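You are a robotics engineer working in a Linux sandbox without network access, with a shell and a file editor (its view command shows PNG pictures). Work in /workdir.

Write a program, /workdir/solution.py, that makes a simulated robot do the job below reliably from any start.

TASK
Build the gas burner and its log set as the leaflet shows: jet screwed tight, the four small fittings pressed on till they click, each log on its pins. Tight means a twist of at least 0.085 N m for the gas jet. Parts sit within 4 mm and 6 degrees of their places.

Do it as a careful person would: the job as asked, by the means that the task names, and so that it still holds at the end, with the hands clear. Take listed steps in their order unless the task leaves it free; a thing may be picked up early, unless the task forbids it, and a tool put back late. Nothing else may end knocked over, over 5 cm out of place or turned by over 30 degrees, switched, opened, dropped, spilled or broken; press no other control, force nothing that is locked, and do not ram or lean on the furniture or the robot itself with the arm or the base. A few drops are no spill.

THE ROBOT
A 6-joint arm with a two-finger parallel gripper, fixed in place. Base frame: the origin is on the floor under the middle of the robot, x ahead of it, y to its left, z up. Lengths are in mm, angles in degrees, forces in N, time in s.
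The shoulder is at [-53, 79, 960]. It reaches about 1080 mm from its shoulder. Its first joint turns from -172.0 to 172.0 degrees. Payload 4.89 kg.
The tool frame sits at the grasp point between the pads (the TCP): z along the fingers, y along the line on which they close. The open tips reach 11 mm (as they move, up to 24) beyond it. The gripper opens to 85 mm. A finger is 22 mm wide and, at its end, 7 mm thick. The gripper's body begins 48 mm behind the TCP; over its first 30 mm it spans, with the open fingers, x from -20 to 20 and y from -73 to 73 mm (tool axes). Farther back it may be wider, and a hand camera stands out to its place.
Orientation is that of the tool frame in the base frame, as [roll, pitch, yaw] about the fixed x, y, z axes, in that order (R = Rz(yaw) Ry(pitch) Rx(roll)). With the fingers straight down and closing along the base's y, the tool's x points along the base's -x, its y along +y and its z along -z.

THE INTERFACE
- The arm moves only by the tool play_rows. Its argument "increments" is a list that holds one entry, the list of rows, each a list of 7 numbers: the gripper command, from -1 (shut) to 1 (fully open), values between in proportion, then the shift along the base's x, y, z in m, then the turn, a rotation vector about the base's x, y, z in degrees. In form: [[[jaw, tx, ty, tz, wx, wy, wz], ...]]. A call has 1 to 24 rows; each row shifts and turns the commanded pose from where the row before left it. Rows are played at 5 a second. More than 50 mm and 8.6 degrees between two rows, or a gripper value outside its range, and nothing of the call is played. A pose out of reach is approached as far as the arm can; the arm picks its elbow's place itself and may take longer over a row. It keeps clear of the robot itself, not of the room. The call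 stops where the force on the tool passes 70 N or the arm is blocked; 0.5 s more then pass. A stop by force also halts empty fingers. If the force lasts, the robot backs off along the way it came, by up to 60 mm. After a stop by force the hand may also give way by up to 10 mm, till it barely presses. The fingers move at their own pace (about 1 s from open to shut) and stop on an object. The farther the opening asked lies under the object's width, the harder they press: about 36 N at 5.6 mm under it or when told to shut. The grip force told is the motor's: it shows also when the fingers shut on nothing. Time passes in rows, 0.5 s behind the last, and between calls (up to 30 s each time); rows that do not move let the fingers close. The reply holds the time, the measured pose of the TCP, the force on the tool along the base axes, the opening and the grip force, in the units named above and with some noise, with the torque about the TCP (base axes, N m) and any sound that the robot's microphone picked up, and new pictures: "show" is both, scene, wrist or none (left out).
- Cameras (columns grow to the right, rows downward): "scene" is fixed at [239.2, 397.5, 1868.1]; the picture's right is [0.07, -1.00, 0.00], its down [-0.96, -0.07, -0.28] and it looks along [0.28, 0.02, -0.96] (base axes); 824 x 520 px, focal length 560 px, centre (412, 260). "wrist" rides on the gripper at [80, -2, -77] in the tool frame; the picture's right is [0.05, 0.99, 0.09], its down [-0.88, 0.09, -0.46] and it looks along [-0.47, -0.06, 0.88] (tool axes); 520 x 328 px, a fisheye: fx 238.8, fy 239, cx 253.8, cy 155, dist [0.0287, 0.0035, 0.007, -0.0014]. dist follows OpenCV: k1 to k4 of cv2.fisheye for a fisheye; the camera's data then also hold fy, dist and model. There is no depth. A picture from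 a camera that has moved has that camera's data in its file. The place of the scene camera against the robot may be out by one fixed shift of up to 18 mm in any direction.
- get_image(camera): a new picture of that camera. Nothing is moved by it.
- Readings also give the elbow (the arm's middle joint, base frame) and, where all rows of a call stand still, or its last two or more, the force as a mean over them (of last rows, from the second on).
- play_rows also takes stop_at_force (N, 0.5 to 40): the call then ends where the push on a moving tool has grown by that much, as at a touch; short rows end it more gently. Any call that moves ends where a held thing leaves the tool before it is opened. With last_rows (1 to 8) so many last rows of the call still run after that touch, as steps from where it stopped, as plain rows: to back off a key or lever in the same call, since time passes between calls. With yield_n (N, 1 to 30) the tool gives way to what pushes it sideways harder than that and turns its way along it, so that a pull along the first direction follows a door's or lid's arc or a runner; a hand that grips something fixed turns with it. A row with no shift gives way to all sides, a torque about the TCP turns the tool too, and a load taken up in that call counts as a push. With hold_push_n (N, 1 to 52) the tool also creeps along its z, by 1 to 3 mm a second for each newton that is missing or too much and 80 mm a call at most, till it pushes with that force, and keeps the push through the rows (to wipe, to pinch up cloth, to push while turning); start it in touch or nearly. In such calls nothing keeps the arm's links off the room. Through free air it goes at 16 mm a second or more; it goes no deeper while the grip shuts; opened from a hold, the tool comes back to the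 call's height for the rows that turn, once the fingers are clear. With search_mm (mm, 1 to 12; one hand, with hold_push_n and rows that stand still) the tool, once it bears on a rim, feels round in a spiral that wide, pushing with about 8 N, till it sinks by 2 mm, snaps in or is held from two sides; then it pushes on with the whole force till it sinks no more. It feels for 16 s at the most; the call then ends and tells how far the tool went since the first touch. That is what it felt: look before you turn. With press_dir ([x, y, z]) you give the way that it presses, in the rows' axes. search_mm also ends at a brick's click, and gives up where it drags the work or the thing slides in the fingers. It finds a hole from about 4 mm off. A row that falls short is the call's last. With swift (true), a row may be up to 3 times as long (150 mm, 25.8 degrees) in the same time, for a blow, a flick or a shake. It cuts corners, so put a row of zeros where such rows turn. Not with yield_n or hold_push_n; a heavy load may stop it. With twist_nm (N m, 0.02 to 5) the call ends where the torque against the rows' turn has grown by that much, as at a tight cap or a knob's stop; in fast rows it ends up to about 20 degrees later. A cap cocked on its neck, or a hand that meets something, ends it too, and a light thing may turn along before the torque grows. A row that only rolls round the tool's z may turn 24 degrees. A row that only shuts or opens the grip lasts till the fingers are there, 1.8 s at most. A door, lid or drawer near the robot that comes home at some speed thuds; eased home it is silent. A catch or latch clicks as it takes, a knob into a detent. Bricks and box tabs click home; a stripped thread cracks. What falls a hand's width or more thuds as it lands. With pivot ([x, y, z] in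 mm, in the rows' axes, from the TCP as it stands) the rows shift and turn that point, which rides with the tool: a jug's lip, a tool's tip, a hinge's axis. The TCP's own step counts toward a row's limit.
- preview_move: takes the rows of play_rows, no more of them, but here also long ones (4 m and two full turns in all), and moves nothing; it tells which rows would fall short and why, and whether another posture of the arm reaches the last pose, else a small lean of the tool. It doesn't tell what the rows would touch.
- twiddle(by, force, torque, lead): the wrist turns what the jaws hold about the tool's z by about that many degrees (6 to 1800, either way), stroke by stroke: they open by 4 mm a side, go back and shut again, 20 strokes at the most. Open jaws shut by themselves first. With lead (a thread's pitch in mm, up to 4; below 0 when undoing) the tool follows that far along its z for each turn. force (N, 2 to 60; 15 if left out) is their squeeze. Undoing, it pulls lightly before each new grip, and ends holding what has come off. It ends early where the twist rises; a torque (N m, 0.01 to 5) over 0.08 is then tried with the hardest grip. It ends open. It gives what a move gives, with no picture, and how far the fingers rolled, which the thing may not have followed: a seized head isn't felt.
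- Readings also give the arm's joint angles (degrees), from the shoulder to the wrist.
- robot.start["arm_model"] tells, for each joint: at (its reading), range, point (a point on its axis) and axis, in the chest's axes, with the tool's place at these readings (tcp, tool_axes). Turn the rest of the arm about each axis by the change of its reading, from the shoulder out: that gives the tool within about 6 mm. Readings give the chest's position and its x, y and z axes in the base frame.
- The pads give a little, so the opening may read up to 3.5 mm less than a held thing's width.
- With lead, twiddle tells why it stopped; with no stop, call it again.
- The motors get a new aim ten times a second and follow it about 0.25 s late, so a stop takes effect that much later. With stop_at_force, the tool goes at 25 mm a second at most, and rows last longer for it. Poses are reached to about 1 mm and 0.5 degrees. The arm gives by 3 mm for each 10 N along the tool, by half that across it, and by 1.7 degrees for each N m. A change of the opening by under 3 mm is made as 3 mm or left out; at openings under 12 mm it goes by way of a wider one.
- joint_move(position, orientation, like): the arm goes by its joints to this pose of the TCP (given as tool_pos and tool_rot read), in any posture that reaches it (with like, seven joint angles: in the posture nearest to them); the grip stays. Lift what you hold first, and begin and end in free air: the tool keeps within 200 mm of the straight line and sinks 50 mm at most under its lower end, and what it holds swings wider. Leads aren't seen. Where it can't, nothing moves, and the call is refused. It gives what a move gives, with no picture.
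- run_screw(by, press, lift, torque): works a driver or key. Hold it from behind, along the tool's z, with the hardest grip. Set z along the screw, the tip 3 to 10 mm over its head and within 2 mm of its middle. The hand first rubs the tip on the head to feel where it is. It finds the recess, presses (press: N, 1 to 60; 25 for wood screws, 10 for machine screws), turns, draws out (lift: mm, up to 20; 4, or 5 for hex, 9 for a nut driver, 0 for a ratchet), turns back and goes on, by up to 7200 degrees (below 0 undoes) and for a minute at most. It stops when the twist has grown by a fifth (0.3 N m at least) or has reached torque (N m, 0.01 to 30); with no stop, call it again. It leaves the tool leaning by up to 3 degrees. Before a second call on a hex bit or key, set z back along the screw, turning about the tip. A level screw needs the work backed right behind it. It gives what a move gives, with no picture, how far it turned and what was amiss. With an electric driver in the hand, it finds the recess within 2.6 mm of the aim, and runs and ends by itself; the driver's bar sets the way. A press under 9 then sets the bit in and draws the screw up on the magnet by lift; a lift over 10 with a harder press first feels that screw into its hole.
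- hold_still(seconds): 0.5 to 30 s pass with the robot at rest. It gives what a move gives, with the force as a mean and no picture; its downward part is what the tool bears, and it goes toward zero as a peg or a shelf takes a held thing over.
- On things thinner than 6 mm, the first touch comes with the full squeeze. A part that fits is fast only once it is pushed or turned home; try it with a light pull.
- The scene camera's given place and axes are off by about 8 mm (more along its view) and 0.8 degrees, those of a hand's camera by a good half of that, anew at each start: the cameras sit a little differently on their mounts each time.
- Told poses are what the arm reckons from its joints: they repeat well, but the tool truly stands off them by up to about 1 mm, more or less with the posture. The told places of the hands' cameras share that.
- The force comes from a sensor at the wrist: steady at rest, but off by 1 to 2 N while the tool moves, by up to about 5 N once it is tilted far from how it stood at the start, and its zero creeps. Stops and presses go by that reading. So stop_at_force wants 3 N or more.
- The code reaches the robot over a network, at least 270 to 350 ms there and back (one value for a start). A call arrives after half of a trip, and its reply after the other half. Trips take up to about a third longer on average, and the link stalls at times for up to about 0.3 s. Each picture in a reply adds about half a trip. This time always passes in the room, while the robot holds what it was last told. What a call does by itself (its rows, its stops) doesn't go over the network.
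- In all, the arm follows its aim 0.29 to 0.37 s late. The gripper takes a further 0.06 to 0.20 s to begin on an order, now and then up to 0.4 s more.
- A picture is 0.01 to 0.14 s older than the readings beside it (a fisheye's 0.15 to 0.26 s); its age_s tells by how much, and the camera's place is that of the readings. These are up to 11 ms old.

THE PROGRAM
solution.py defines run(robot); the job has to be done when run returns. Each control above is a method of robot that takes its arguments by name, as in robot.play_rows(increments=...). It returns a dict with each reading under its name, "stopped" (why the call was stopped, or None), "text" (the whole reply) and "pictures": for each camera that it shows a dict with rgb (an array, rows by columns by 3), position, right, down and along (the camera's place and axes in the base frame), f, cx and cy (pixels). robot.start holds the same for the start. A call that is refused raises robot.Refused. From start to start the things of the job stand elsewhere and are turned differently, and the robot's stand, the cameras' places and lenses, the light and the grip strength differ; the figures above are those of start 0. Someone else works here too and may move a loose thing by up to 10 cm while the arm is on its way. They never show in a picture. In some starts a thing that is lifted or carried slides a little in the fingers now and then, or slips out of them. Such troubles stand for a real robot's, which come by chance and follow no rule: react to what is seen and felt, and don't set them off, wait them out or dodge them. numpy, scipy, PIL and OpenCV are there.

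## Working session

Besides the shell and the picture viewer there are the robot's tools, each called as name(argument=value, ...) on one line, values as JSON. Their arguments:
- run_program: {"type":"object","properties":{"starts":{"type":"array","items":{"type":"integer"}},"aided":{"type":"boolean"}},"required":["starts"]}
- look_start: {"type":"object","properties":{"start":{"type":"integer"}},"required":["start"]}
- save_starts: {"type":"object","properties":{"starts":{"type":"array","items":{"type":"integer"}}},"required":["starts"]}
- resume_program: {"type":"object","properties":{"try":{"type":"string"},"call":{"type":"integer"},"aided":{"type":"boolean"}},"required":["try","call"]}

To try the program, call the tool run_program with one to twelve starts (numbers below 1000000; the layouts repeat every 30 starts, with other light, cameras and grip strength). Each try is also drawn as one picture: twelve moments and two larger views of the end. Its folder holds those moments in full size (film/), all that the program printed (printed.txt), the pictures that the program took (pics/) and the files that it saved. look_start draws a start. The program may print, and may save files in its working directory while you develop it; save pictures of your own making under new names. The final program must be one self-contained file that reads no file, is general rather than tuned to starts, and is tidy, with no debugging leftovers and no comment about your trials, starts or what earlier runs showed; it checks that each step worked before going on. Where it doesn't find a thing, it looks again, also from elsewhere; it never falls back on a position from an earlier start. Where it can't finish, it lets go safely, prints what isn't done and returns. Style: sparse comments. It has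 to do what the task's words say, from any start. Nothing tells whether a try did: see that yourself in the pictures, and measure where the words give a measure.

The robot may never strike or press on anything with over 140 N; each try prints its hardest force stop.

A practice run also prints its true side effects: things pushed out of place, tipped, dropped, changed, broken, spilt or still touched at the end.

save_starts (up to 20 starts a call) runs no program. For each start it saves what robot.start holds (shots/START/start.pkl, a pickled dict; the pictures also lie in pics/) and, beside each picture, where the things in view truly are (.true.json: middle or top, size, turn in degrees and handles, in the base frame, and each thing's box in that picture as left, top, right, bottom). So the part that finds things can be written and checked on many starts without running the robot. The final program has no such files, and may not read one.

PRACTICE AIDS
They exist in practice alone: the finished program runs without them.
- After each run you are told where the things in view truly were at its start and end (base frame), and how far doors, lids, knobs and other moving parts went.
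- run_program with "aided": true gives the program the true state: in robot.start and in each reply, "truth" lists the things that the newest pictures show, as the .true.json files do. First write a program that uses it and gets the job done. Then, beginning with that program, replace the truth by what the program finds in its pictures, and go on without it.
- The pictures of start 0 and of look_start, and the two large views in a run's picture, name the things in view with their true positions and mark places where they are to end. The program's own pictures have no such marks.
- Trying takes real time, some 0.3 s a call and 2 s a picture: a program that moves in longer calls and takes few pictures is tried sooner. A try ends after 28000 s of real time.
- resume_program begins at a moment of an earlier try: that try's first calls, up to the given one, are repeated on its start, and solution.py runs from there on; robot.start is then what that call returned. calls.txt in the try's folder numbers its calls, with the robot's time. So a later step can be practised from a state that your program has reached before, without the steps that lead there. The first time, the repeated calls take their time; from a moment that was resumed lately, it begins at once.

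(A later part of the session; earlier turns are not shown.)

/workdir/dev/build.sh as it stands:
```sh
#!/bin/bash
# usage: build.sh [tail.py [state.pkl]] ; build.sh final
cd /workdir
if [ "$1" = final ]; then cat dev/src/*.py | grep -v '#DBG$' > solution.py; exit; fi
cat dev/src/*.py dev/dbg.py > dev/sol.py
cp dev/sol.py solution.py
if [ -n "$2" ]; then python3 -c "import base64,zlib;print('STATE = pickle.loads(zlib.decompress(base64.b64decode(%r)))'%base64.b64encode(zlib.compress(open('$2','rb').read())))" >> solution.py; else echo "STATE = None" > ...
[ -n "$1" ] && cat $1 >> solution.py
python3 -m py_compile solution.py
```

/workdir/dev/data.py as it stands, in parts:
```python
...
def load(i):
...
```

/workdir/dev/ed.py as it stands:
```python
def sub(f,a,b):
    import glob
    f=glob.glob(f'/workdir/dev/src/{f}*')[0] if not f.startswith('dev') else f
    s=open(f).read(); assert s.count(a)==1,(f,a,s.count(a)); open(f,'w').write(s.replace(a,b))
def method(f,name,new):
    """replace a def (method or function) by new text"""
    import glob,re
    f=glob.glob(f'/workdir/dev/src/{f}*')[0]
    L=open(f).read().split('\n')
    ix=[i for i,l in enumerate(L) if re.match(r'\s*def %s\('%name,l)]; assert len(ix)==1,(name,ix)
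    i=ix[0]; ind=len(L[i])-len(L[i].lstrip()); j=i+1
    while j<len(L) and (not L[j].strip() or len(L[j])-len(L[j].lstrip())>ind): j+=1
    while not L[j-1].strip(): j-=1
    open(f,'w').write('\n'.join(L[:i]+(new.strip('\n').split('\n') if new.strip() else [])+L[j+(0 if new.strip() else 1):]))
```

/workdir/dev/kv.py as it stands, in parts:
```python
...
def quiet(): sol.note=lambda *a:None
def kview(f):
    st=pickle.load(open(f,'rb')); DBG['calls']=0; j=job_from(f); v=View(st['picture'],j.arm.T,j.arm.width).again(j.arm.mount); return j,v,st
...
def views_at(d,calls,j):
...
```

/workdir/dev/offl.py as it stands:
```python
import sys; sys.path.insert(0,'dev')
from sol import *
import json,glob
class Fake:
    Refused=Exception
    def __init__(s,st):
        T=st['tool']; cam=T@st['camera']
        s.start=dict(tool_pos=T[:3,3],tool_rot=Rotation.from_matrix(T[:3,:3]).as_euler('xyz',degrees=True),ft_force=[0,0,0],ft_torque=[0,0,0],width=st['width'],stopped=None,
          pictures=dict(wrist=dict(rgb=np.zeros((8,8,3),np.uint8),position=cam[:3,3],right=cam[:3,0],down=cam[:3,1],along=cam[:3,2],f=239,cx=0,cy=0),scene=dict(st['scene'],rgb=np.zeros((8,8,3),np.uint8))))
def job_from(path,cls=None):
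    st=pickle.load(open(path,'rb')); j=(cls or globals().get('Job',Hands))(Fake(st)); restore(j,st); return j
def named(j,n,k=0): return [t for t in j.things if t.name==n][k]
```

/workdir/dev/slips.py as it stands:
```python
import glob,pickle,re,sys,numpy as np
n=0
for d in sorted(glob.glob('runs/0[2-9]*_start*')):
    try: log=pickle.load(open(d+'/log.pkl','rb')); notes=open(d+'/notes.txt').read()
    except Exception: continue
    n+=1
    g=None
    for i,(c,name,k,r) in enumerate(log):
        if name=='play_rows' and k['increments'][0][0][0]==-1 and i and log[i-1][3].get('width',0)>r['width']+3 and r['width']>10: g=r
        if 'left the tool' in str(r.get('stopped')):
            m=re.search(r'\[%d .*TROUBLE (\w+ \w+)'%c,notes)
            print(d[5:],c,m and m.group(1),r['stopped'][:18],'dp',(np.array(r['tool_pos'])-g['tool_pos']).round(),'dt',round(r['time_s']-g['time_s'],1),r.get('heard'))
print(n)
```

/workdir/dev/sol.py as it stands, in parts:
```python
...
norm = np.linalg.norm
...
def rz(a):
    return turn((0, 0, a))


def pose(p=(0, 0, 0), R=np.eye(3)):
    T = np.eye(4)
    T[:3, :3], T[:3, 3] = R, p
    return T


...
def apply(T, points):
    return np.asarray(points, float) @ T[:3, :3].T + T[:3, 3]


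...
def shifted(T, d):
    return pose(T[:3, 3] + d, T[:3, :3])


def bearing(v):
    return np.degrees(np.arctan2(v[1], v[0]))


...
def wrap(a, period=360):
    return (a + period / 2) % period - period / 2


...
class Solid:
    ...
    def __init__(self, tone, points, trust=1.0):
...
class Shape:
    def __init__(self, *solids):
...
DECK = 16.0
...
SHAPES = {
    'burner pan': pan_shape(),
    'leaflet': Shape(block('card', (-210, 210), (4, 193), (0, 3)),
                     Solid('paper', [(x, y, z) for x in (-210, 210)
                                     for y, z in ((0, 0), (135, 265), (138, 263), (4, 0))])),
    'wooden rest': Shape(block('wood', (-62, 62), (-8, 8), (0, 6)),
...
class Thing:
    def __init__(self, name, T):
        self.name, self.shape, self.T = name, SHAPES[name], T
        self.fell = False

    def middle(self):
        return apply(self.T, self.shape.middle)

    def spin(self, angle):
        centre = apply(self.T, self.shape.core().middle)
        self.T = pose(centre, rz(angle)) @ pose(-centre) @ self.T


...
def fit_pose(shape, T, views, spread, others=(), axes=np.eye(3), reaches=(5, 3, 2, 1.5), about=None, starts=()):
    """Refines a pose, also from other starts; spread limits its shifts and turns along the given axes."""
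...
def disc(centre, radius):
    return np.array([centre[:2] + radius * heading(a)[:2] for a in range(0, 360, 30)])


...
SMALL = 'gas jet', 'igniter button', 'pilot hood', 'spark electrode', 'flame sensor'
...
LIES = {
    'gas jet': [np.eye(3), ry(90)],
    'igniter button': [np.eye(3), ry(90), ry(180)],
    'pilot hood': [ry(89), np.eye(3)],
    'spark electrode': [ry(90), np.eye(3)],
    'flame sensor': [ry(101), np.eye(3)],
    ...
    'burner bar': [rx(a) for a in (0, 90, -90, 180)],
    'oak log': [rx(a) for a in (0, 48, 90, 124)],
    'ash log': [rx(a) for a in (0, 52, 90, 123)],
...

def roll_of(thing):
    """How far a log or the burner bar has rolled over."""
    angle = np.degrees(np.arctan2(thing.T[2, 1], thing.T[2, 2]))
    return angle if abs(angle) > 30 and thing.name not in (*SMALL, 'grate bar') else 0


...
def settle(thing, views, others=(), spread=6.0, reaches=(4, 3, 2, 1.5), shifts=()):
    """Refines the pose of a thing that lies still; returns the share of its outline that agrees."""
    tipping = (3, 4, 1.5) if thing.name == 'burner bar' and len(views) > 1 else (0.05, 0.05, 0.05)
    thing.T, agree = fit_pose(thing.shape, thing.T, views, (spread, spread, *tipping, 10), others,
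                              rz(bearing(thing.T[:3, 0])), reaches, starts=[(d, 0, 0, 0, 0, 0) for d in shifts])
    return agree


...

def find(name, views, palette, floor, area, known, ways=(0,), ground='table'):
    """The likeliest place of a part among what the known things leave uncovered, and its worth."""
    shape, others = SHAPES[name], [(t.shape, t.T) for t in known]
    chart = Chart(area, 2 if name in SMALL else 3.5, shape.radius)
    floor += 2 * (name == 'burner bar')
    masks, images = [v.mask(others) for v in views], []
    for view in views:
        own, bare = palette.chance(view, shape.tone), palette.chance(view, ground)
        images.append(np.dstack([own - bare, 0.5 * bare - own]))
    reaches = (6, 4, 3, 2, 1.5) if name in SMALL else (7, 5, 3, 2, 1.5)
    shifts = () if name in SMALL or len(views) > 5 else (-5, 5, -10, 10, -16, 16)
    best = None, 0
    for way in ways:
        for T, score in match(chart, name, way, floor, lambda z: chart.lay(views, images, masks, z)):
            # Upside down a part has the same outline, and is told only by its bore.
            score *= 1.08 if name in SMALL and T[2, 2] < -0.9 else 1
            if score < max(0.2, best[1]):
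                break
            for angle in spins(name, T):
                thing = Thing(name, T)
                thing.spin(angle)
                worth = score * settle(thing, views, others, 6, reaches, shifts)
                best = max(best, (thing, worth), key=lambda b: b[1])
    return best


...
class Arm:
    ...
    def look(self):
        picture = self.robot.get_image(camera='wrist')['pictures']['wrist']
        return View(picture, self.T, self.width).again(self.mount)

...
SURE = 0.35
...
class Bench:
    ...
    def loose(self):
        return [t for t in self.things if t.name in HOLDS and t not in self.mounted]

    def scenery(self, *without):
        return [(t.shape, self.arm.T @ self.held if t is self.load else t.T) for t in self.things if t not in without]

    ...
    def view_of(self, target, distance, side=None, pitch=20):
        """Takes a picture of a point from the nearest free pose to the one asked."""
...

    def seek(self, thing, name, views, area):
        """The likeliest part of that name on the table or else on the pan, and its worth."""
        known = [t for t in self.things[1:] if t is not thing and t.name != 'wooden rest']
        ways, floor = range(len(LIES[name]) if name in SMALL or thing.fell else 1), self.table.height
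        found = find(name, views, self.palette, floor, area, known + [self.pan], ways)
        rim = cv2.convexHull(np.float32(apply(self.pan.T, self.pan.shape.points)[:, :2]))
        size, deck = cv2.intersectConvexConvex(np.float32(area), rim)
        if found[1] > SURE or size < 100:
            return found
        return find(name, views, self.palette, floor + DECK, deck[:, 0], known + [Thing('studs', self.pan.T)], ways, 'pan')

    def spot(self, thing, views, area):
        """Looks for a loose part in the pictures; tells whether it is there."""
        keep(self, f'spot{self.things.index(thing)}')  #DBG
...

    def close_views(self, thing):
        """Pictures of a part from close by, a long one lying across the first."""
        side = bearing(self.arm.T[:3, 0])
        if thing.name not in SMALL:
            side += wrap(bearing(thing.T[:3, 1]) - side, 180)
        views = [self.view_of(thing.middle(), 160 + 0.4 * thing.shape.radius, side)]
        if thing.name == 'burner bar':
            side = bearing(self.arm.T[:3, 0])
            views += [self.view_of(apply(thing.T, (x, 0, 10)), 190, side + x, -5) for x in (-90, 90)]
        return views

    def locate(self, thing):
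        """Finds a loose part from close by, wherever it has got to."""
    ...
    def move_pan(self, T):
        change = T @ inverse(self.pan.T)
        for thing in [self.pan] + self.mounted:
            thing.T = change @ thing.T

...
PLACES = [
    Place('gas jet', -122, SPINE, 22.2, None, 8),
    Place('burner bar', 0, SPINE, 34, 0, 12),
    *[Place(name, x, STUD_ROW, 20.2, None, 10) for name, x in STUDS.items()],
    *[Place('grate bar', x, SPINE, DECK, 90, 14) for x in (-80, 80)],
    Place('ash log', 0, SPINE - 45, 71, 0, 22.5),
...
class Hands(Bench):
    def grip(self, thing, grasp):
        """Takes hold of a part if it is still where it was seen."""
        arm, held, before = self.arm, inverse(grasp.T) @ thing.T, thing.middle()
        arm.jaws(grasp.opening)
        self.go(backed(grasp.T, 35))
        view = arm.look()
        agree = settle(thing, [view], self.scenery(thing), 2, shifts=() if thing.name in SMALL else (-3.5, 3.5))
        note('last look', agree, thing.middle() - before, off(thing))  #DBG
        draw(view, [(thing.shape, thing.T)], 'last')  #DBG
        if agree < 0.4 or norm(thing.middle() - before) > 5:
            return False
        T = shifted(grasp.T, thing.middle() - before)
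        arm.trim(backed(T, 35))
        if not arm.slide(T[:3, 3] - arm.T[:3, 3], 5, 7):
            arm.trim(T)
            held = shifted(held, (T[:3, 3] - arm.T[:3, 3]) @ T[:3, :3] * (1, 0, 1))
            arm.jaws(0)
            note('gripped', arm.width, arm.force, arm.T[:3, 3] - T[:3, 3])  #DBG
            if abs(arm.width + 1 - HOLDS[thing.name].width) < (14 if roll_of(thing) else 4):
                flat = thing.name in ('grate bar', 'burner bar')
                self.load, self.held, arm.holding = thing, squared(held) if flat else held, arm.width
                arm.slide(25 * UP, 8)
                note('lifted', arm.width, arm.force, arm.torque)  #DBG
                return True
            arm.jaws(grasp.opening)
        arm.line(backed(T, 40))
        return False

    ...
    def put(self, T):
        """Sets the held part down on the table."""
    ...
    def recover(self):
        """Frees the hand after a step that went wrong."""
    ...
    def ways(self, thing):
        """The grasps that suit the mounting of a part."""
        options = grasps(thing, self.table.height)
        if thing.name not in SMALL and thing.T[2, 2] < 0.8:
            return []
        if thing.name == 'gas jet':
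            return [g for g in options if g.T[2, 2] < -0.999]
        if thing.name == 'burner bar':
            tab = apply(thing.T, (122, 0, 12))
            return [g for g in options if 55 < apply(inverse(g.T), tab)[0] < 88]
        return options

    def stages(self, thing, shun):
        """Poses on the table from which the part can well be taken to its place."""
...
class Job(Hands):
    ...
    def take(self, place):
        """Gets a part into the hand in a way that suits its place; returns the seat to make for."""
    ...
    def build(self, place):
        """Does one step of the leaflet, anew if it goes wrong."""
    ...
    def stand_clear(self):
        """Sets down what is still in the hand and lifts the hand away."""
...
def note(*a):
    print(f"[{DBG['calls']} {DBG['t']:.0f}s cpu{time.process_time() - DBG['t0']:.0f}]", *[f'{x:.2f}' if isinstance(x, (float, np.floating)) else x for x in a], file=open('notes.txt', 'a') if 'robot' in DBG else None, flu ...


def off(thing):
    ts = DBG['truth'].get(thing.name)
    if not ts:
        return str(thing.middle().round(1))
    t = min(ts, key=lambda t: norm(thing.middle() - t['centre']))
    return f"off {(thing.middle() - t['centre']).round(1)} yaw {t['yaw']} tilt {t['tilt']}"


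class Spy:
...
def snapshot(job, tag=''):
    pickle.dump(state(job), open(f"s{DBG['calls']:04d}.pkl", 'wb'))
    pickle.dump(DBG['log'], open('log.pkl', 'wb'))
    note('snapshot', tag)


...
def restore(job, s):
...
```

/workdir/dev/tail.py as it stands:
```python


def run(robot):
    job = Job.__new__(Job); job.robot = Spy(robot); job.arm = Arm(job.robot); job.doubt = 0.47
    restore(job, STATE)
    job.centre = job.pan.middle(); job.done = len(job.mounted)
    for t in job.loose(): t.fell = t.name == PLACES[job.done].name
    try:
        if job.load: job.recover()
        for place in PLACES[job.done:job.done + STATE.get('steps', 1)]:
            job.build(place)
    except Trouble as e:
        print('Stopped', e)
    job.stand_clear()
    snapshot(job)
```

```bash
cd /workdir && python3 dev/slips.py 2>&1 | cut -c1-200 | tail -30
```

```text
031_start7 99 pilot hood stopped in row 5:  dp [ 5.  3. 90.] dt 3.4 None
031_start7 325 ash log stopped in row 4:  dp [ 3. 20. 94.] dt 3.3 None
031_start7 363 oak log stopped in row 4:  dp [0. 0. 0.] dt 0.0 None
031_start9 508 charred log stopped in row 4:  dp [-0.  0. 26.] dt 2.0 None
033_start15 299 grate bar stopped in row 4:  dp [-0.  0. 25.] dt 1.8 None
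033_start17 464 charred log stopped in row 5:  dp [ -0.   0. 155.] dt 3.4 None
035_start50 104 burner bar stopped in row 5:  dp [-15.  13. 115.] dt 3.6 None
035_start50 419 grate bar stopped in row 4:  dp [ 0. -0. 25.] dt 1.7 None
035_start58 453 birch log stopped in row 4:  dp [-0.  0. 25.] dt 2.1 None
036_start61 60 gas jet stopped in row 11: dp [190. -29.  90.] dt 4.9 None
036_start62 299 grate bar stopped in row 4:  dp [20.  7. 90.] dt 3.4 None
036_start62 337 grate bar stopped in row 4:  dp [24.  5. 90.] dt 3.4 None
036_start63 287 grate bar stopped in row 4:  dp [-0.  0. 25.] dt 1.9 None
036_start66 393 oak log stopped in row 4:  dp [0. 0. 0.] dt 0.0 None
036_start88 140 pilot hood stopped in row 5:  dp [ 14. -10.  90.] dt 3.5 None
037_start62 358 grate bar stopped in row 1:  dp [88. 50. 44.] dt 8.5 None
038_start102 97 burner bar stopped in row 4:  dp [-0. -0. 25.] dt 1.7 None
038_start104 338 ash log stopped in row 5:  dp [  2.  -2. 121.] dt 3.6 None
038_start105 381 birch log stopped in row 4:  dp [ -0.   0. 151.] dt 3.6 None
039_start62 440 None stopped in row 4:  dp [0. 0. 0.] dt 0.0 None
040_start62 348 None stopped in row 5:  dp [-2.  4. 91.] dt 3.5 None
041_start104 360 ash log stopped in row 4:  dp [-1.  2. 29.] dt 2.5 None
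042_start62 273 setup Trouble stopped in row 4:  dp [0. 0. 0.] dt 0.0 None
69
```

```bash
cd /workdir && cat > /tmp/e.py <<'E'
import sys; sys.path.insert(0,'/workdir/dev')
from ed import *
sub('04',"(0, 48, 90, 124)","(0, 48, 90, 126)")
sub('02','''    def __init__(self, name, T):
        self.name, self.shape, self.T = name, SHAPES[name], T
        self.fell = False
''','''    def __init__(self, name, T, fell=False):
        self.name, self.shape, self.T, self.fell = name, SHAPES[name], T, fell
''')
sub('04','''def roll_of(thing):''','''def propped(thing):
    """Whether a part may rest on something other than the table."""
    return thing.name == 'burner bar' or thing.fell and thing.name not in SMALL


def roll_of(thing):''')
sub('04',"if thing.name == 'burner bar' and len(views) > 1","if propped(thing) and len(views) > 1")
sub('04',"ways=(0,), ground='table'):","ways=(0,), fell=False, ground='table'):")
sub('04',"thing = Thing(name, T)\n                thing.spin(angle)","thing = Thing(name, T, fell)\n                thing.spin(angle)")
method('07','seek','''
    def seek(self, thing, name, views, area):
        """The likeliest part of that name on the table or else on the pan, and its worth."""
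        known = [t for t in self.things[1:] if t is not thing and t.name != 'wooden rest']
        ways, floor = range(len(LIES[name]) if name in SMALL or thing.fell else 1), self.table.height
        found = find(name, views, self.palette, floor, area, known + [self.pan], ways, thing.fell)
        rim = cv2.convexHull(np.float32(apply(self.pan.T, self.pan.shape.points)[:, :2]))
        size, deck = cv2.intersectConvexConvex(np.float32(area), rim)
        if found[1] > SURE or size < 100:
            return found
        known.append(Thing('studs', self.pan.T))
        return find(name, views, self.palette, floor + DECK, deck[:, 0], known, ways, thing.fell, 'pan')
''')
method('07','close_views','''
    def close_views(self, thing):
        """Pictures of a part from close by, a long one lying across the first."""
        side = bearing(self.arm.T[:3, 0])
        if thing.name not in SMALL:
            side += wrap(bearing(thing.T[:3, 0]) + 90 - side, 180)
        views = [self.view_of(thing.middle(), 160 + 0.4 * thing.shape.radius, side)]
        if propped(thing):
            side, end = bearing(self.arm.T[:3, 0]), 0.67 * thing.shape.radius * thing.T[:3, 0]
            views += [self.view_of(thing.middle() + s * end, 190, side + s * 90, -5) for s in (-1, 1)]
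        return views
''')
sub('08',"thing.T[2, 2] < 0.8:\n            return []","thing.T[2, 2] < 0.99:\n            return []")
sub('08',"if agree < 0.4 or norm","if agree < (0.25 if thing.fell else 0.4) or norm")
E
python3 /tmp/e.py; dev/build.sh; cat > dev/t.py <<'E'
from kv import *
quiet()
for d,k,calls in (('90',199,[199,202,204]),('90',209,[209,212,214]),('107',272,[272,275,277]),('107',263,[261,263,272]),('107',122,[120,122,125]),('107',157,[157,160]),('62',57,[52,55,57]),('62',163,[161,163,166]),('106',190,[190,193]),('107',333,[333,336])):
    d='runs/042_start'+d
    f=glob.glob(d+f'/k{k:04d}_spot*')[0]; j,v,st=kview(f); t=j.things[int(f.split('spot')[1][:-4])]
    log=[c for c,n,k,r in pickle.load(open(d+'/log.pkl','rb')) if n=='get_image']
    vs=views_at(d,[min(log,key=lambda x:abs(x-c-0.1)) for c in calls],j); t.fell=True
    t0=time.time(); u,w=j.seek(t,t.name,vs,disc(t.middle(),40)); t0=time.time()-t0
    print(d[-3:],t.name[:4],round(w,2),round(roll_of(u)),np.degrees(np.arccos(u.T[2,2])).round(),off(u),[round(settle(Thing(u.name,u.T),[v],j.scenery(t),2),2) for v in vs],round(t0))
E
python3 dev/t.py
```

```text
t90 ash  0.64 0 3.0 off [-0.1  0.5  0.2] yaw -122.0 tilt 3 [np.float64(0.6), np.float64(0.57), np.float64(0.67)] 12
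t90 ash  0.58 0 3.0 off [-0.1  0.7  0.4] yaw -122.0 tilt 3 [np.float64(0.61), np.float64(0.48), np.float64(0.68)] 11
107 ash  0.49 117 117.0 off [  1.8  -1.9 -15.2] yaw 91.0 tilt 112 [np.float64(0.45), np.float64(0.75), np.float64(0.45)] 7
107 ash  0.38 123 123.0 off [  0.4  -0.8 -19.9] yaw 91.0 tilt 112 [np.float64(0.48), np.float64(0.29), np.float64(0.4)] 8
107 oak  0.98 128 128.0 off [-0.2 -0.  -0.6] yaw -126.0 tilt 128 [np.float64(0.97), np.float64(0.6), np.float64(0.77)] 8
107 oak  0.71 91 91.0 off [ 0.5  0.3 -0.7] yaw -122.0 tilt 90 [np.float64(0.58), np.float64(0.74)] 5
t62 birc 0.79 45 45.0 off [-0.8 -0.5 -0.1] yaw -97.0 tilt 129 [np.float64(0.89), np.float64(0.96), np.float64(0.87)] 3
t62 char 1.04 90 90.0 off [-0.5  0.  -0.6] yaw -60.0 tilt 90 [np.float64(0.96), np.float64(1.0), np.float64(0.85)] 4
106 ash  0.9 52 52.0 off [ 0.3  0.6 -0.2] yaw -90.0 tilt 51 [np.float64(0.82), np.float64(0.88)] 5
107 ash  0.82 51 51.0 off [-0.9 -0.2  0.4] yaw -32.0 tilt 51 [np.float64(0.71), np.float64(0.86)] 5
```

```bash
cd /workdir && cat > /tmp/e.py <<'E'
import sys; sys.path.insert(0,'/workdir/dev')
from ed import *
method('04','settle','''
def settle(thing, views, others=(), spread=6.0, reaches=(4, 3, 2, 1.5), shifts=()):
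    """Refines the pose of a thing that lies still; returns the share of its outline that agrees."""
    free = propped(thing) and len(views) > 1
    starts = [(d, 0, 0, 0, 0, 0) for d in shifts] + [(0, 0, 16, 0, tip, 0) for tip in (-9, 9) if free and thing.fell]
    spread = spread, spread, *((3, 4, 1.5) if free else (0.05, 0.05, 0.05)), 10
    thing.T, agree = fit_pose(thing.shape, thing.T, views, spread, others, rz(bearing(thing.T[:3, 0])), reaches,
                              starts=starts)
    return agree
''')
E
python3 /tmp/e.py; dev/build.sh; python3 dev/t.py
```

```text
t90 ash  0.64 0 3.0 off [-0.1  0.5  0.2] yaw -122.0 tilt 3 [np.float64(0.6), np.float64(0.57), np.float64(0.67)] 15
t90 ash  0.58 0 3.0 off [-0.1  0.7  0.4] yaw -122.0 tilt 3 [np.float64(0.61), np.float64(0.48), np.float64(0.68)] 13
107 ash  0.49 117 117.0 off [  1.8  -1.9 -15.2] yaw 91.0 tilt 112 [np.float64(0.45), np.float64(0.75), np.float64(0.45)] 9
107 ash  0.38 123 123.0 off [  0.4  -0.8 -19.9] yaw 91.0 tilt 112 [np.float64(0.48), np.float64(0.29), np.float64(0.4)] 10
107 oak  0.98 128 128.0 off [-0.2 -0.  -0.6] yaw -126.0 tilt 128 [np.float64(0.97), np.float64(0.6), np.float64(0.77)] 10
107 oak  0.71 91 91.0 off [ 0.5  0.3 -0.7] yaw -122.0 tilt 90 [np.float64(0.58), np.float64(0.74)] 6
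t62 birc 0.79 45 45.0 off [-0.8 -0.5 -0.1] yaw -97.0 tilt 129 [np.float64(0.89), np.float64(0.96), np.float64(0.87)] 4
t62 char 1.04 90 90.0 off [-0.5  0.  -0.6] yaw -60.0 tilt 90 [np.float64(0.96), np.float64(1.0), np.float64(0.85)] 5
106 ash  0.9 52 52.0 off [ 0.3  0.6 -0.2] yaw -90.0 tilt 51 [np.float64(0.82), np.float64(0.88)] 6
107 ash  0.82 51 51.0 off [-0.9 -0.2  0.4] yaw -32.0 tilt 51 [np.float64(0.71), np.float64(0.86)] 5
```

```bash
cd /workdir && cat > /tmp/e.py <<'E'
import sys; sys.path.insert(0,'/workdir/dev')
from ed import *
method('04','settle','''
def settle(thing, views, others=(), spread=6.0, reaches=(4, 3, 2, 1.5), shifts=()):
    """Refines the pose of a thing that lies still; returns the share of its outline that agrees."""
    tipping = (3, 4, 1.5) if propped(thing) and len(views) > 1 else (0.05, 0.05, 0.05)
    thing.T, agree = fit_pose(thing.shape, thing.T, views, (spread, spread, *tipping, 10), others,
                              rz(bearing(thing.T[:3, 0])), reaches, starts=[(d, 0, 0, 0, 0, 0) for d in shifts])
    return agree
''')
E
python3 /tmp/e.py
cat > dev/tail2.py <<'E'


def run(robot):
    job = Job.__new__(Job); job.robot = Spy(robot); job.arm = Arm(job.robot); job.doubt = 0.47
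    restore(job, STATE)
    job.centre = job.pan.middle(); job.done = len(job.mounted)
    thing = min(job.loose(), key=lambda t: norm(t.middle() - job.arm.T[:3, 3]) + 1000 * (t.name != NAME)); thing.fell = True
    place = [p for p in PLACES if p.name == NAME][0]
    for k in range(3):
        try:
            if k: job.recover()
            job.take(place); thing = job.load
            job.put(job.stages(thing, ())[0]); job.arm.look()
            note('TROUBLE', 'RIGHTED', off(thing))
            break
        except Trouble as e:
            note('TROUBLE', e)
    snapshot(job)
E
(cat dev/tail2.py; echo "NAME='birch log'") > /tmp/t2.py; dev/build.sh /tmp/t2.py runs/042_start62/s0047.pkl; ls runs/042_start107/s0*
```

```text
runs/042_start107/s0028.pkl
runs/042_start107/s0046.pkl
runs/042_start107/s0079.pkl
runs/042_start107/s0117.pkl
runs/042_start107/s0212.pkl
runs/042_start107/s0251.pkl
runs/042_start107/s0411.pkl
runs/042_start107/s0435.pkl
```

resume_program(try="042_start62", call=47, aided=true)

```text
start 62: the program ran to its end; ended at 205 s after 34 calls; force stops 0; side effects: none; picture: runs/044_start62/film.png
truly, at the start (base frame, mm): burner bar middle [621.0, -212.0, 745.0], turned -49.0 degrees; grate bar middle [278.0, -549.0, 770.0], turned -114.0 degrees; grate bar middle [167.0, -612.0, 770.0], turned -167.0 degrees; oak log middle [894.0, -83.0, 755.0], turned -26.0 degrees; ash log middle [738.0, -119.0, 755.0], turned 136.0 degrees; birch log middle [106.0, -766.0, 743.0], turned -167.0 degrees; charred log middle [472.0, -781.0, 743.0], turned -139.0 degrees; birch log middle [331.0, -725.0, 743.0], turned -135.0 degrees; gas jet middle [55.0, -673.0, 740.0], turned 7.0 degrees; pilot hood middle [279.0, -381.0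, 739.0], turned 104.0 degrees; spark electrode middle [400.0, -631.0, 739.0], turned -2.0 degrees; flame sensor middle [285.0, -486.0, 738.0], turned 137.0 degrees; igniter button middle [495.0, -630.0, 741.0], turned -89.0 degrees; burner pan middle [506.0, -397.0, 756.0], turned -133.0 degrees
truly, at the end (base frame, mm):
```

```bash
cd /workdir && cut -c1-150 runs/044*/notes.txt; (cat dev/tail2.py; echo "NAME='oak log'") > /tmp/t2.py; dev/build.sh /tmp/t2.py runs/042_start107/s0117.pkl
```

```text
[57 150s cpu3] spot birch log 0.92 off [ 0.1 -0.5 -0.2] yaw -94.0 tilt 180
[64 171s cpu5] spot birch log 1.00 off [-0.1 -0.4 -0. ] yaw -94.0 tilt 180
[64 171s cpu5] plan birch log 0.12 [ -79.  639.  758.    0.   90. -165.] [-46. 504. 863.   1.  91. -29.]
[67 178s cpu5] last look 0.99 [ 0.01  0.04 -0.  ] off [-0.1 -0.3 -0. ] yaw -94.0 tilt 180
[72 187s cpu5] gripped 28.90 [ 0.   0.  -0.6] [ 0.17  0.75 -0.02]
[73 189s cpu5] lifted 28.90 [-0.4  0.  -1.6] [ 0.04 -0.05  0.03]
[75 194s cpu5] measure 4 [ 0.03  0.22 -0.61] [ 0.09  0.09 -0.03] 0.97 off [-0.3  0.7  0.4] yaw -180.0 tilt 178
[78 200s cpu5]    > play_rows stopped in row 6: TOUCH {} [0.0, -0.3, 0.2] 28.90
[78 200s cpu5] put 0.85 [ 0.  -0.3  0.2]
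[81 205s cpu6] TROUBLE RIGHTED off [-0.6  0.4  0.8] yaw -180.0 tilt 178
[81 205s cpu6] snapshot 
```

resume_program(try="042_start107", call=117, aided=true)

```text
start 107: the program ran to its end; ended at 530 s after 82 calls; force stops 0; side effects: none; picture: runs/045_start107/film.png
truly, at the start (base frame, mm): burner bar middle [301.0, 605.0, 749.0], turned 69.0 degrees; grate bar middle [637.0, 267.0, 773.0], turned -34.0 degrees; grate bar middle [736.0, 278.0, 773.0], turned 138.0 degrees; oak log middle [170.0, 732.0, 758.0], turned -146.0 degrees; ash log middle [210.0, 580.0, 758.0], turned -118.0 degrees; birch log middle [858.0, 520.0, 746.0], turned -19.0 degrees; charred log middle [787.0, 91.0, 746.0], turned 134.0 degrees; birch log middle [864.0, 254.0, 746.0], turned 119.0 degrees; gas jet middle [742.0, 525.0, 743.0], turned 74.0 degrees; pilot hood middle [570.0, 284.0, 743.0], turned -50.0 degrees; spark electrode middle [599.0, 614.0, 742.0], turned 52.0 degrees; flame sensor middle [686.0, 414.0, 741.0], turned 9.0 degrees; igniter button middle [521.0, 279.0, 744.0], turned -105.0 degrees; burner pan middle [483.0, 487.0, 759.0], turned -36.0 degrees; wooden rest middle [302.0, 591.0, 738.0], turned -37.0 degrees
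truly, at the end (base frame, mm): burner bar middle [301.0, 605.0, 749.0], turned 69.0 degrees; grate bar middle [637.0, 267.0, 773.0], turned -34.0 degrees; grate bar middle [736.0, 278.0, 773.0], turned 138.0 degrees; oak log middle [178.0, 763.0, 758.0], turned -120.0 degrees; ash log middle [210.0, 580.0, 758.0], turned -118.0 degrees; birch log middle [57.0, 833.0, 748.0], turned -37.0 degrees; charred log middle [839.0, 81.0, 746.0], turned 1.0 degrees; birch log middle [829.0, 202.0, 746.0], turned 0.0 degrees; gas jet middle [742.0, 525.0, 743.0], turned 74.0 degrees; pilot hood middle [570.0, 284.0, 743.0], turned -50.0 degrees; spark electrode middle [599.0, 614.0, 742.0], turned 52.0 degrees; flame sensor middle [686.0, 414.0, 741.0], turned 9.0 degrees; igniter button middle [521.0, 279.0, 744.0], turned -105.0 degrees; wooden rest middle [302.0, 591.0, 738.0], turned -37.0 degrees; leaflet middle [595.0, 823.0, 867.0], turned -46.0 degrees; burner pan middle [483.0, 487.0, 759.0], turned -36.0 degrees
```

```bash
cd /workdir && cut -c1-150 runs/045*/notes.txt
```

```text
[127 336s cpu6] spot oak log 1.16 off [-0.8 -0.1 -0.2] yaw -126.0 tilt 128
[134 360s cpu13] spot oak log 0.96 off [-0.4 -0.1 -0.6] yaw -126.0 tilt 128
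[134 360s cpu17] fetch oak log 8 6.16 [ 75. 733. 767.  -8. 109.  22.] [198.22 750.37 752.34]
[138 382s cpu18] last look 0.85 [ 0.33 -0.1   0.  ] off [-0.  -0.2 -0.6] yaw -126.0 tilt 128
[141 389s cpu18] gripped 33.90 [ 2.7 -0.5  7.5] [0.45 0.18 3.37]
[142 391s cpu18] lifted 33.90 [ 0.3  0.8 -2.9] [-0.08  0.02 -0.04]
[144 395s cpu18] measure 4 [-0.76 -0.5  -3.37] [-0.24  5.09 -0.17] 0.52 off [1.1 0.3 2.8] yaw -120.0 tilt 55
[148 402s cpu18]    > play_rows stopped in row 5: TOUCH {} [-0.5, -0.7, -0.9] 33.90
[148 402s cpu18] put 14.57 [-0.5 -0.7 -0.9]
[158 431s cpu25] spot oak log 0.75 off [-0.1  0.3 -0. ] yaw -122.0 tilt 90
[158 431s cpu28] fetch oak log 8 6.65 [ 77. 728. 767.  -7. 109.  21.] [190.48 754.83 743.58]
[161 446s cpu28] last look 0.77 [-0.42 -0.12  0.  ] off [-0.5  0.2 -0. ] yaw -122.0 tilt 90
[166 456s cpu28] gripped 41.70 [ 0.5  0.3 -0.3] [-0.51 -0.   -0.01]
[167 457s cpu28] lifted 41.70 [-0.6  0.4 -2.6] [-0.01 -0.06  0.  ]
[169 462s cpu28] measure 4 [-0.09 -0.81  1.09] [-0.19 -0.36  0.4 ] 0.73 off [-0.3  0.3 -0.1] yaw -120.0 tilt 35
[173 470s cpu28]    > play_rows stopped in row 6: TOUCH {} [-0.7, -0.1, -1.8] 41.70
[173 470s cpu28] put 0.94 [-0.7 -0.1 -1.8]
[182 493s cpu33] spot oak log 0.96 off [-0.  -0.5  0.6] yaw -119.0 tilt 0
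[182 493s cpu34] plan oak log 0.04 [ 70. 653. 759.  -0.  90.   9.] [  39.  598.  830.   -1.   90. -105.]
[186 508s cpu34] last look 0.82 [-0.23  0.37 -0.  ] off [-0.2 -0.2  0.6] yaw -119.0 tilt 0
[190 516s cpu34] gripped 45.90 [ 0.5 -0.6  0.8] [0.04 0.12 0.12]
[191 518s cpu34] lifted 45.90 [ 1.1  0.3 -2.7] [-0.06  0.18  0.  ]
[193 519s cpu34] measure 4 [ 0.26  0.26 -0.38] [ 0.31 -0.15  0.25] 0.72 off [-0.4  0.3  0.6] yaw -120.0 tilt 1
[196 526s cpu34]    > play_rows stopped in row 6: TOUCH {} [1.1, 0.3, -2.1] 45.90
[196 526s cpu34] put 0.78 [ 1.1  0.3 -2.1]
[199 530s cpu34] TROUBLE RIGHTED off [-0.2 -0.3  1.4] yaw -120.0 tilt 0
[199 530s cpu34] snapshot 
```

```bash
cd /workdir && grep -n "check\|snapshot" runs/038_start105/notes.txt | head -8 | cut -c1-80; cat > dev/tail3.py <<'E'


def run(robot):
    job = Job.__new__(Job); job.robot = Spy(robot); job.arm = Arm(job.robot); job.doubt = 0.47
    restore(job, STATE)
    job.centre = job.pan.middle(); job.done = len(job.mounted)
    job.move_pan(job.pan.T @ pose((25, 35, 0), rz(8)))
    a, b = [[t for t in job.things if t.name == n][0] for n in ('pilot hood', 'flame sensor')]
    a.T, b.T = shifted(a.T, b.middle() - a.middle()), shifted(b.T, a.middle() - b.middle())
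    job.things = [t for t in job.things if t.name != 'spark electrode']
    try:
        for place in PLACES[job.done:job.done + 3]:
            job.build(place)
    except Trouble as e:
        print('Stopped', e)
    job.stand_clear()
    snapshot(job)
E
```

```text
16:[27 60s cpu22] snapshot 
25:[44 117s cpu24] snapshot 
42:[65 233s cpu25] check gas jet [ 0.06  0.26 -0.3 ] [-0.02 -0.04 -0.04] 0.94 of
43:[65 233s cpu25] snapshot 
52:[85 288s cpu27] snapshot 
60:[93 301s cpu27] check burner bar [-0.11 -0.27  0.25] [ 0.11 -0.14  0.02] 0.82
61:[93 301s cpu27] snapshot 
73:[114 351s cpu29] snapshot 
```

```bash
cd /workdir && dev/build.sh dev/tail3.py runs/038_start105/s0065.pkl
```

```text
(no output)
```

resume_program(try="038_start105", call=65, aided=true)

```text
start 105: the program ran to its end; ended at 1258 s after 462 calls; force stops 0; side effects: none; picture: runs/046_start105/film.png
truly, at the start (base frame, mm): burner bar middle [813.0, 68.0, 764.0], turned -24.0 degrees; grate bar middle [484.0, -315.0, 788.0], turned -113.0 degrees; grate bar middle [438.0, -393.0, 788.0], turned -123.0 degrees; oak log middle [942.0, 85.0, 773.0], turned -19.0 degrees; ash log middle [1004.0, 298.0, 773.0], turned -2.0 degrees; birch log middle [358.0, -540.0, 761.0], turned -114.0 degrees; charred log middle [638.0, -587.0, 761.0], turned 89.0 degrees; birch log middle [572.0, -419.0, 761.0], turned -129.0 degrees; gas jet middle [709.0, -366.0, 758.0], turned -4.0 degrees; pilot hood middle [627.0, -438.0, 758.0], turned -174.0 degrees; spark electrode middle [848.0, -221.0, 757.0], turned 97.0 degrees; flame sensor middle [750.0, -426.0, 756.0], turned -4.0 degrees; igniter button middle [513.0, -131.0, 759.0], turned 40.0 degrees
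truly, at the end (base frame, mm): burner bar middle [816.0, 69.0, 764.0], turned -24.0 degrees; grate bar middle [484.0, -315.0, 788.0], turned -113.0 degrees; grate bar middle [438.0, -393.0, 788.0], turned -123.0 degrees; oak log middle [942.0, 85.0, 773.0], turned -19.0 degrees; ash log middle [1004.0, 298.0, 773.0], turned -2.0 degrees; birch log middle [358.0, -540.0, 761.0], turned -114.0 degrees; charred log middle [638.0, -587.0, 761.0], turned 89.0 degrees; birch log middle [572.0, -419.0, 761.0], turned -129.0 degrees; gas jet middle [763.0, -24.0, 780.0], turned 134.0 degrees; pilot hood middle [627.0, -438.0, 758.0], turned -174.0 degrees; spark electrode middle [848.0, -221.0, 757.0], turned 97.0 degrees; flame sensor middle [750.0, -426.0, 756.0], turned -4.0 degrees; igniter button middle [513.0, -131.0, 759.0], turned 40.0 degrees; wooden rest middle [816.0, 56.0, 753.0], turned -116.0 degrees; burner pan middle [713.0, -137.0, 774.0], turned -106.0 degrees; leaflet middle [1063.0, -250.0, 882.0], turned -123.0 degrees
burner bar: the burner pan had to be found anew
burner bar: the burner bar does not go onto its place
burner bar: the burner bar does not go onto its place
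burner bar: the burner bar does not go onto its place
burner bar: the burner bar does not go onto its place
burner bar: the burner bar does not go onto its place
Stopped the burner bar could not be mounted
```

```bash
cd /workdir && grep -v "aligned\|ease\|pressing\|lifted\|gripped\|snapshot" runs/046*/notes.txt | cut -c1-150
```

```text
[73 258s cpu2] spot burner bar 1.01 off [-1.5  0.4 -0.6] yaw -24.0 tilt 0
[73 258s cpu2] plan burner bar 0.78 [  -6.  679.  785.    0.   90. -162.] [ -28.  607.  814.    1.   90. -110.]
[77 270s cpu2] last look 0.73 [ 1.02 -0.79  0.  ] off [-0.5 -0.3 -0.6] yaw -24.0 tilt 0
[85 287s cpu3] register [-0.46  1.35 -0.01] [ 0.    0.   -0.18] 0.05
[100 318s cpu5] pan found [0. 0. 0.] 0.50
[100 318s cpu5] TROUBLE burner bar the burner pan had to be found anew
[105 335s cpu5] measure 4 [-0.01  0.1   0.22] [ 0.22  0.14 -0.03] 0.73 off [-0.1 -0.7 -0.4] yaw -24.0 tilt 1
[109 343s cpu5]    > play_rows stopped in row 6: TOUCH {} [0.3, 0.2, -2.5] 26.00
[109 343s cpu5] put 0.23 [ 0.3  0.2 -2.5]
[119 368s cpu7] spot burner bar 0.90 off [-0.2 -0.9 -0.8] yaw -24.0 tilt 0
[119 368s cpu7] plan burner bar 0.26 [  -6.  683.  784.   -0.   90. -162.] [ -28.  614.  814.   -1.   90. -110.]
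[122 375s cpu7] last look 0.74 [0.37 0.1  0.  ] off [ 0.2 -0.8 -0.8] yaw -24.0 tilt 0
[130 391s cpu7] register [-0.77  1.59 -0.01] [ 0.    0.   -0.19] 0.05
[130 391s cpu7] measure 4 [-0.24  0.35 -0.21] [ 0.07  0.48 -0.35] 0.80 off [-1.   0.2 -0.3] yaw -97.0 tilt 0
[134 396s cpu7] register [-2.06  0.67  0.11] [0.   0.   0.05] 0.05
[134 396s cpu8] measure 4 [ 0.29  0.25 -0.02] [0.09 0.02 0.07] 0.81 off [-0.6 -0.7 -1. ] yaw -98.0 tilt 1
[138 401s cpu8] register [-1.48  0.19  0.17] [0.   0.   0.02] 0.06
[138 401s cpu8] measure 4 [-0.1  -0.32  0.13] [ 0.02  0.33 -0.05] 0.78 off [-0.5 -1.  -0.6] yaw -98.0 tilt 1
[143 408s cpu8] register [-0.7   0.48  0.01] [ 0.    0.   -0.15] 0.05
[143 408s cpu8] measure 4 [ 0.1   0.17 -0.13] [ 0.03 -0.24  0.17] 0.82 off [-0.4 -0.8 -0.3] yaw -98.0 tilt 1
[144 410s cpu8] try 0 0
[148 418s cpu8] register [-0.02  0.03  0.04] [-0.  0. -0.] 0.05
[148 418s cpu9] measure 4 [-0.13 -0.14 -0.09] [-0.16  0.04 -0.03] 0.77 off [-0.4 -0.2  0. ] yaw -98.0 tilt 1
[149 420s cpu9] try 0 0
[152 428s cpu9] try 2 0
[156 437s cpu9] try -2 0
[161 446s cpu9] register [-2.26  0.27  0.24] [-0.    0.   -0.08] 0.05
[161 446s cpu9] measure 4 [-0.29 -0.14  0.25] [-0.   -0.28  0.06] 0.81 off [-1.2  0.1 -0.2] yaw -98.0 tilt 1
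[164 450s cpu9] register [-0.31  0.07  0.02] [-0.    0.   -0.07] 0.06
[164 450s cpu9] measure 4 [ 0.21  0.22 -0.06] [ 0.05  0.04 -0.  ] 0.82 off [-0.6 -0.2 -0.7] yaw -98.0 tilt 1
[164 450s cpu9] try 0 0
[167 458s cpu9] try 0 1.80
[171 468s cpu9] try 0 -1.80
[177 480s cpu9] try 4 0
[181 489s cpu9] try -4 0
[187 500s cpu9] TROUBLE burner bar the burner bar does not go onto its place
[191 510s cpu10] measure 4 [ 0.03 -0.34  0.43] [0.02 0.31 0.24] 0.73 off [-0.  -0.8 -1.4] yaw -24.0 tilt 1
[194 516s cpu10]    > play_rows stopped in row 6: TOUCH {} [0.2, 0.4, -2.2] 26.00
[194 516s cpu10] put 1.19 [ 0.2  0.4 -2.2]
[206 554s cpu11] spot burner bar 1.01 off [-0.8  0.4 -0.5] yaw -24.0 tilt 0
[206 554s cpu11] plan burner bar 1.39 [  -6.  681.  785.    0.   90. -162.] [ -28.  597.  815.    1.   90. -110.]
[210 566s cpu12] last look 0.83 [ 1.13 -1.   -0.  ] off [ 0.3 -0.6 -0.5] yaw -24.0 tilt 0
[218 582s cpu12] register [ 0.51 -0.3  -0.07] [-0.   -0.    0.03] 0.06
[218 582s cpu12] measure 4 [-0.36  0.15  0.03] [ 0.04  0.03 -0.08] 0.79 off [-1.3 -0.1 -1.2] yaw -98.0 tilt 1
[221 586s cpu12] register [-0.03  0.32  0.15] [-0.    0.   -0.02] 0.05
[221 586s cpu12] measure 4 [-0.06 -0.2   0.19] [-0.09  0.08  0.02] 0.85 off [-0.3 -0.  -0.6] yaw -98.0 tilt 1
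[221 586s cpu12] try 0 0
[225 594s cpu12] register [-0.37 -0.05  0.07] [0.   0.   0.07] 0.06
[225 594s cpu13] measure 4 [ 0.02  0.38 -0.13] [-0.04  0.16 -0.03] 0.83 off [-1.  -0.8 -1.1] yaw -98.0 tilt 0
[228 599s cpu13] try 0 0
[233 610s cpu13] try 2 0
[237 619s cpu13] try -2 0
[242 628s cpu13] register [0.31 0.16 0.16] [-0.   -0.    0.03] 0.05
[242 628s cpu13] measure 4 [-0.17 -0.08  0.06] [-0.07 -0.1  -0.02] 0.81 off [-0.6 -0.4 -0.9] yaw -98.0 tilt 0
[244 630s cpu13] register [0.01 0.21 0.04] [-0.    0.   -0.04] 0.06
[244 630s cpu13] measure 4 [-0.07  0.   -0.04] [-0.03  0.04  0.03] 0.81 off [-1.2  0.2 -0.5] yaw -98.0 tilt 0
[246 634s cpu13] try 0 0
[249 642s cpu13] try 0 1.80
[253 651s cpu13] try 0 -1.80
[259 663s cpu13] try 4 0
[263 672s cpu13] try -4 0
[269 684s cpu13] TROUBLE burner bar the burner bar does not go onto its place
[273 693s cpu14] measure 4 [ 0.21 -0.1   0.55] [0.2  0.05 0.09] 0.72 off [-0.5 -0.8 -0.7] yaw -25.0 tilt 1
[276 699s cpu14]    > play_rows stopped in row 6: TOUCH {} [0.8, 0.4, -2.7] 26.00
[276 699s cpu14] put 0.01 [ 0.8  0.4 -2.7]
[288 737s cpu16] spot burner bar 1.00 off [-1.4  0.1 -0.6] yaw -24.0 tilt 0
[288 737s cpu16] plan burner bar 1.15 [  -6.  681.  785.    1.   90. -162.] [ -28.  599.  815.    1.   90. -110.]
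[292 750s cpu16] last look 0.66 [ 1.46 -1.15  0.  ] off [ 0.  -1.1 -0.6] yaw -24.0 tilt 0
[299 765s cpu17] register [ 2.03 -0.73  0.02] [-0.   -0.    0.04] 0.06
[299 765s cpu17] measure 4 [-0.44  0.15 -0.14] [-0.04  0.34  0.09] 0.71 off [-0.7 -1.1 -0.7] yaw -98.0 tilt 1
[302 769s cpu17] register [ 0.06 -0.1   0.21] [-0.    0.    0.02] 0.06
[302 769s cpu17] measure 4 [-0.05  0.22 -0.12] [ 0.02 -0.18  0.  ] 0.74 off [-0.8 -1.2 -0.7] yaw -98.0 tilt 1
[306 774s cpu17] register [-1.44  0.35  0.33] [-0.    0.   -0.03] 0.06
[306 774s cpu17] measure 4 [-0.16 -0.28  0.15] [-0.1  -0.1  -0.04] 0.79 off [-1.1 -1.  -0.5] yaw -98.0 tilt 1
[308 776s cpu18] register [ 0.07 -0.01  0.27] [-0.   0.   0.1] 0.07
[308 776s cpu18] measure 4 [0.13 0.07 0.07] [-0.01 -0.01 -0.01] 0.85 off [-0.8 -0.6 -1.1] yaw -98.0 tilt 1
[308 776s cpu18] try 0 0
[312 785s cpu18] register [0.12 0.18 0.1 ] [-0.    0.    0.05] 0.07
[312 785s cpu18] measure 4 [-0.08 -0.1   0.04] [-0.02  0.04  0.  ] 0.82 off [-0.8 -0.9 -1.3] yaw -98.0 tilt 1
[314 788s cpu18] try 0 0
[317 796s cpu18] try 2 0
[323 808s cpu18] try -2 0
[328 817s cpu18] register [0.2  0.08 0.2 ] [-0.  0. -0.] 0.07
[328 817s cpu18] measure 4 [-0.2   0.04 -0.05] [-0.09  0.13 -0.05] 0.77 off [-0.8 -0.7 -0.5] yaw -98.0 tilt 1
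[330 819s cpu18] register [0.02 0.14 0.14] [-0.    0.    0.02] 0.07
[330 819s cpu19] measure 4 [0.03 0.05 0.11] [ 0.02 -0.06 -0.05] 0.80 off [-0.5 -0.5 -1.1] yaw -98.0 tilt 1
[330 819s cpu19] try 0 0
[333 827s cpu19] try 0 1.80
[337 836s cpu19] try 0 -1.80
[341 845s cpu19] try 4 0
[346 856s cpu19] try -4 0
[352 868s cpu19] TROUBLE burner bar the burner bar does not go onto its place
[356 877s cpu19] measure 4 [0.07 0.07 0.41] [0.32 0.03 0.06] 0.78 off [-0.1 -1.2 -1.5] yaw -25.0 tilt 0
[360 885s cpu19]    > play_rows stopped in row 6: TOUCH {} [0.6, 0.1, -3.1] 26.00
[360 885s cpu19] put 0.13 [ 0.6  0.1 -3.1]
[372 923s cpu22] spot burner bar 0.98 off [-1.2 -0.  -0.7] yaw -24.0 tilt 0
[372 923s cpu22] plan burner bar 1.40 [  -6.  683.  784.    0.   90. -162.] [ -28.  599.  817.    1.   90. -110.]
[376 936s cpu22] last look 0.81 [ 1.17 -0.86  0.  ] off [-0.  -0.9 -0.7] yaw -24.0 tilt 0
[384 952s cpu22] register [ 0.94 -0.3  -0.06] [-0.   -0.   -0.01] 0.05
[384 952s cpu22] measure 4 [-0.99  0.12 -3.77] [ 0.05 -2.04  0.06] 0.77 off [-1.  -0.8  3.1] yaw -97.0 tilt 1
[388 957s cpu22] register [ 0.04 -0.08 -0.04] [ 0.   -0.    0.04] 0.06
[388 957s cpu23] measure 4 [ 0.31 -0.2   0.49] [ 0.05  0.39 -0.02] 0.76 off [-0.8 -0.3  2.3] yaw -98.0 tilt 1
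[393 964s cpu23] register [-0.52  0.29  0.32] [-0.    0.    0.04] 0.06
[393 964s cpu23] measure 4 [-0.13 -0.25  0.27] [ 0.    0.14 -0.01] 0.86 off [-0.8 -0.4  2. ] yaw -98.0 tilt 1
[394 966s cpu23] try 0 0
[398 974s cpu23] register [-0.42  0.2   0.13] [-0.    0.    0.06] 0.07
[398 974s cpu23] measure 4 [-0.06  0.32  0.06] [0.21 0.06 0.03] 0.84 off [-0.8 -0.3  2.3] yaw -98.0 tilt 1
[399 976s cpu23] try 0 0
[402 984s cpu23] try 2 0
[406 993s cpu23] try -2 0
[412 1003s cpu23] register [-0.23  0.11  0.11] [0.   0.   0.15] 0.07
[412 1003s cpu24] measure 4 [-0.2  -0.04 -0.04] [-0.04 -0.68 -0.02] 0.81 off [-0.6 -0.2  0.8] yaw -98.0 tilt 0
[414 1005s cpu24] register [0.31 0.06 0.18] [-0.    0.    0.06] 0.07
[414 1005s cpu24] measure 4 [0.17 0.09 0.15] [-0.    0.2   0.02] 0.78 off [-1.  -0.3  0.7] yaw -98.0 tilt 0
[415 1008s cpu24] try 0 0
[418 1015s cpu24] try 0 1.80
[422 1024s cpu24] try 0 -1.80
[426 1033s cpu24] try 4 0
[431 1043s cpu24] try -4 0
[435 1052s cpu24] TROUBLE burner bar the burner bar does not go onto its place
[439 1062s cpu24] measure 4 [ 0.34 -0.21  0.58] [ 0.14  0.35 -0.04] 0.77 off [-0.5 -0.6  0. ] yaw -24.0 tilt 1
[442 1068s cpu24]    > play_rows stopped in row 6: TOUCH {} [0.8, 0.2, -3.6] 26.00
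[442 1068s cpu24] put 1.58 [ 0.8  0.2 -3.6]
[454 1105s cpu26] spot burner bar 1.02 off [-0.6  0.  -0.8] yaw -24.0 tilt 0
[454 1105s cpu26] plan burner bar 1.55 [  -6.  683.  784.    0.   90. -162.] [ -28.  600.  817.    1.   90. -110.]
[458 1118s cpu26] last look 0.86 [ 1.   -0.76 -0.  ] off [ 0.4 -0.8 -0.8] yaw -24.0 tilt 0
[467 1135s cpu26] register [0.32 0.11 0.05] [ 0.   -0.    0.09] 0.05
[467 1135s cpu26] measure 4 [-0.01 -0.06 -0.11] [-0.11  0.73  0.11] 0.71 off [-0.5 -1.2 -1. ] yaw -97.0 tilt 0
[472 1142s cpu27] register [-0.43  0.32 -0.05] [0.   0.   0.11] 0.07
[472 1142s cpu27] measure 4 [-0.51  0.11 -0.04] [-0.05 -0.66 -0.01] 0.87 off [-0.7 -0.4 -1.2] yaw -97.0 tilt 1
[474 1146s cpu27] try 0 0
[478 1153s cpu27] register [-0.58  0.07  0.11] [0.   0.   0.07] 0.07
[478 1153s cpu27] measure 4 [-0.05  0.18 -0.06] [ 0.03  0.13 -0.06] 0.84 off [-0.8 -0.8 -0.3] yaw -97.0 tilt 1
[478 1153s cpu27] try 0 0
[481 1162s cpu27] try 2 0
[485 1171s cpu27] try -2 0
[491 1181s cpu27] register [ 0.26 -0.47 -0.05] [ 0.   -0.    0.06] 0.07
[491 1181s cpu27] measure 4 [ 0.19 -0.19  0.04] [-0.04  0.14 -0.09] 0.83 off [-0.7 -0.8 -1.1] yaw -97.0 tilt 1
[493 1183s cpu27] register [-0.1   0.45  0.11] [-0.    0.    0.01] 0.07
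[493 1183s cpu28] measure 4 [-0.23  0.26 -0.08] [ 0.03 -0.11  0.08] 0.85 off [-1.3 -0.4 -0.6] yaw -97.0 tilt 1
[493 1183s cpu28] try 0 0
[496 1192s cpu28] try 0 1.80
[501 1202s cpu28] try 0 -1.80
[506 1212s cpu28] try 4 0
[510 1221s cpu28] try -4 0
[514 1230s cpu28] TROUBLE burner bar the burner bar does not go onto its place
[518 1240s cpu28] measure 4 [ 0.45 -0.36  0.76] [0.19 0.41 0.02] 0.75 off [ 0.  -0.4 -1.2] yaw -24.0 tilt 0
[523 1249s cpu28]    > play_rows stopped in row 6: TOUCH {} [0.4, -0.5, -3.0] 26.00
[523 1249s cpu28] put 0.48 [ 0.4 -0.5 -3. ]
```

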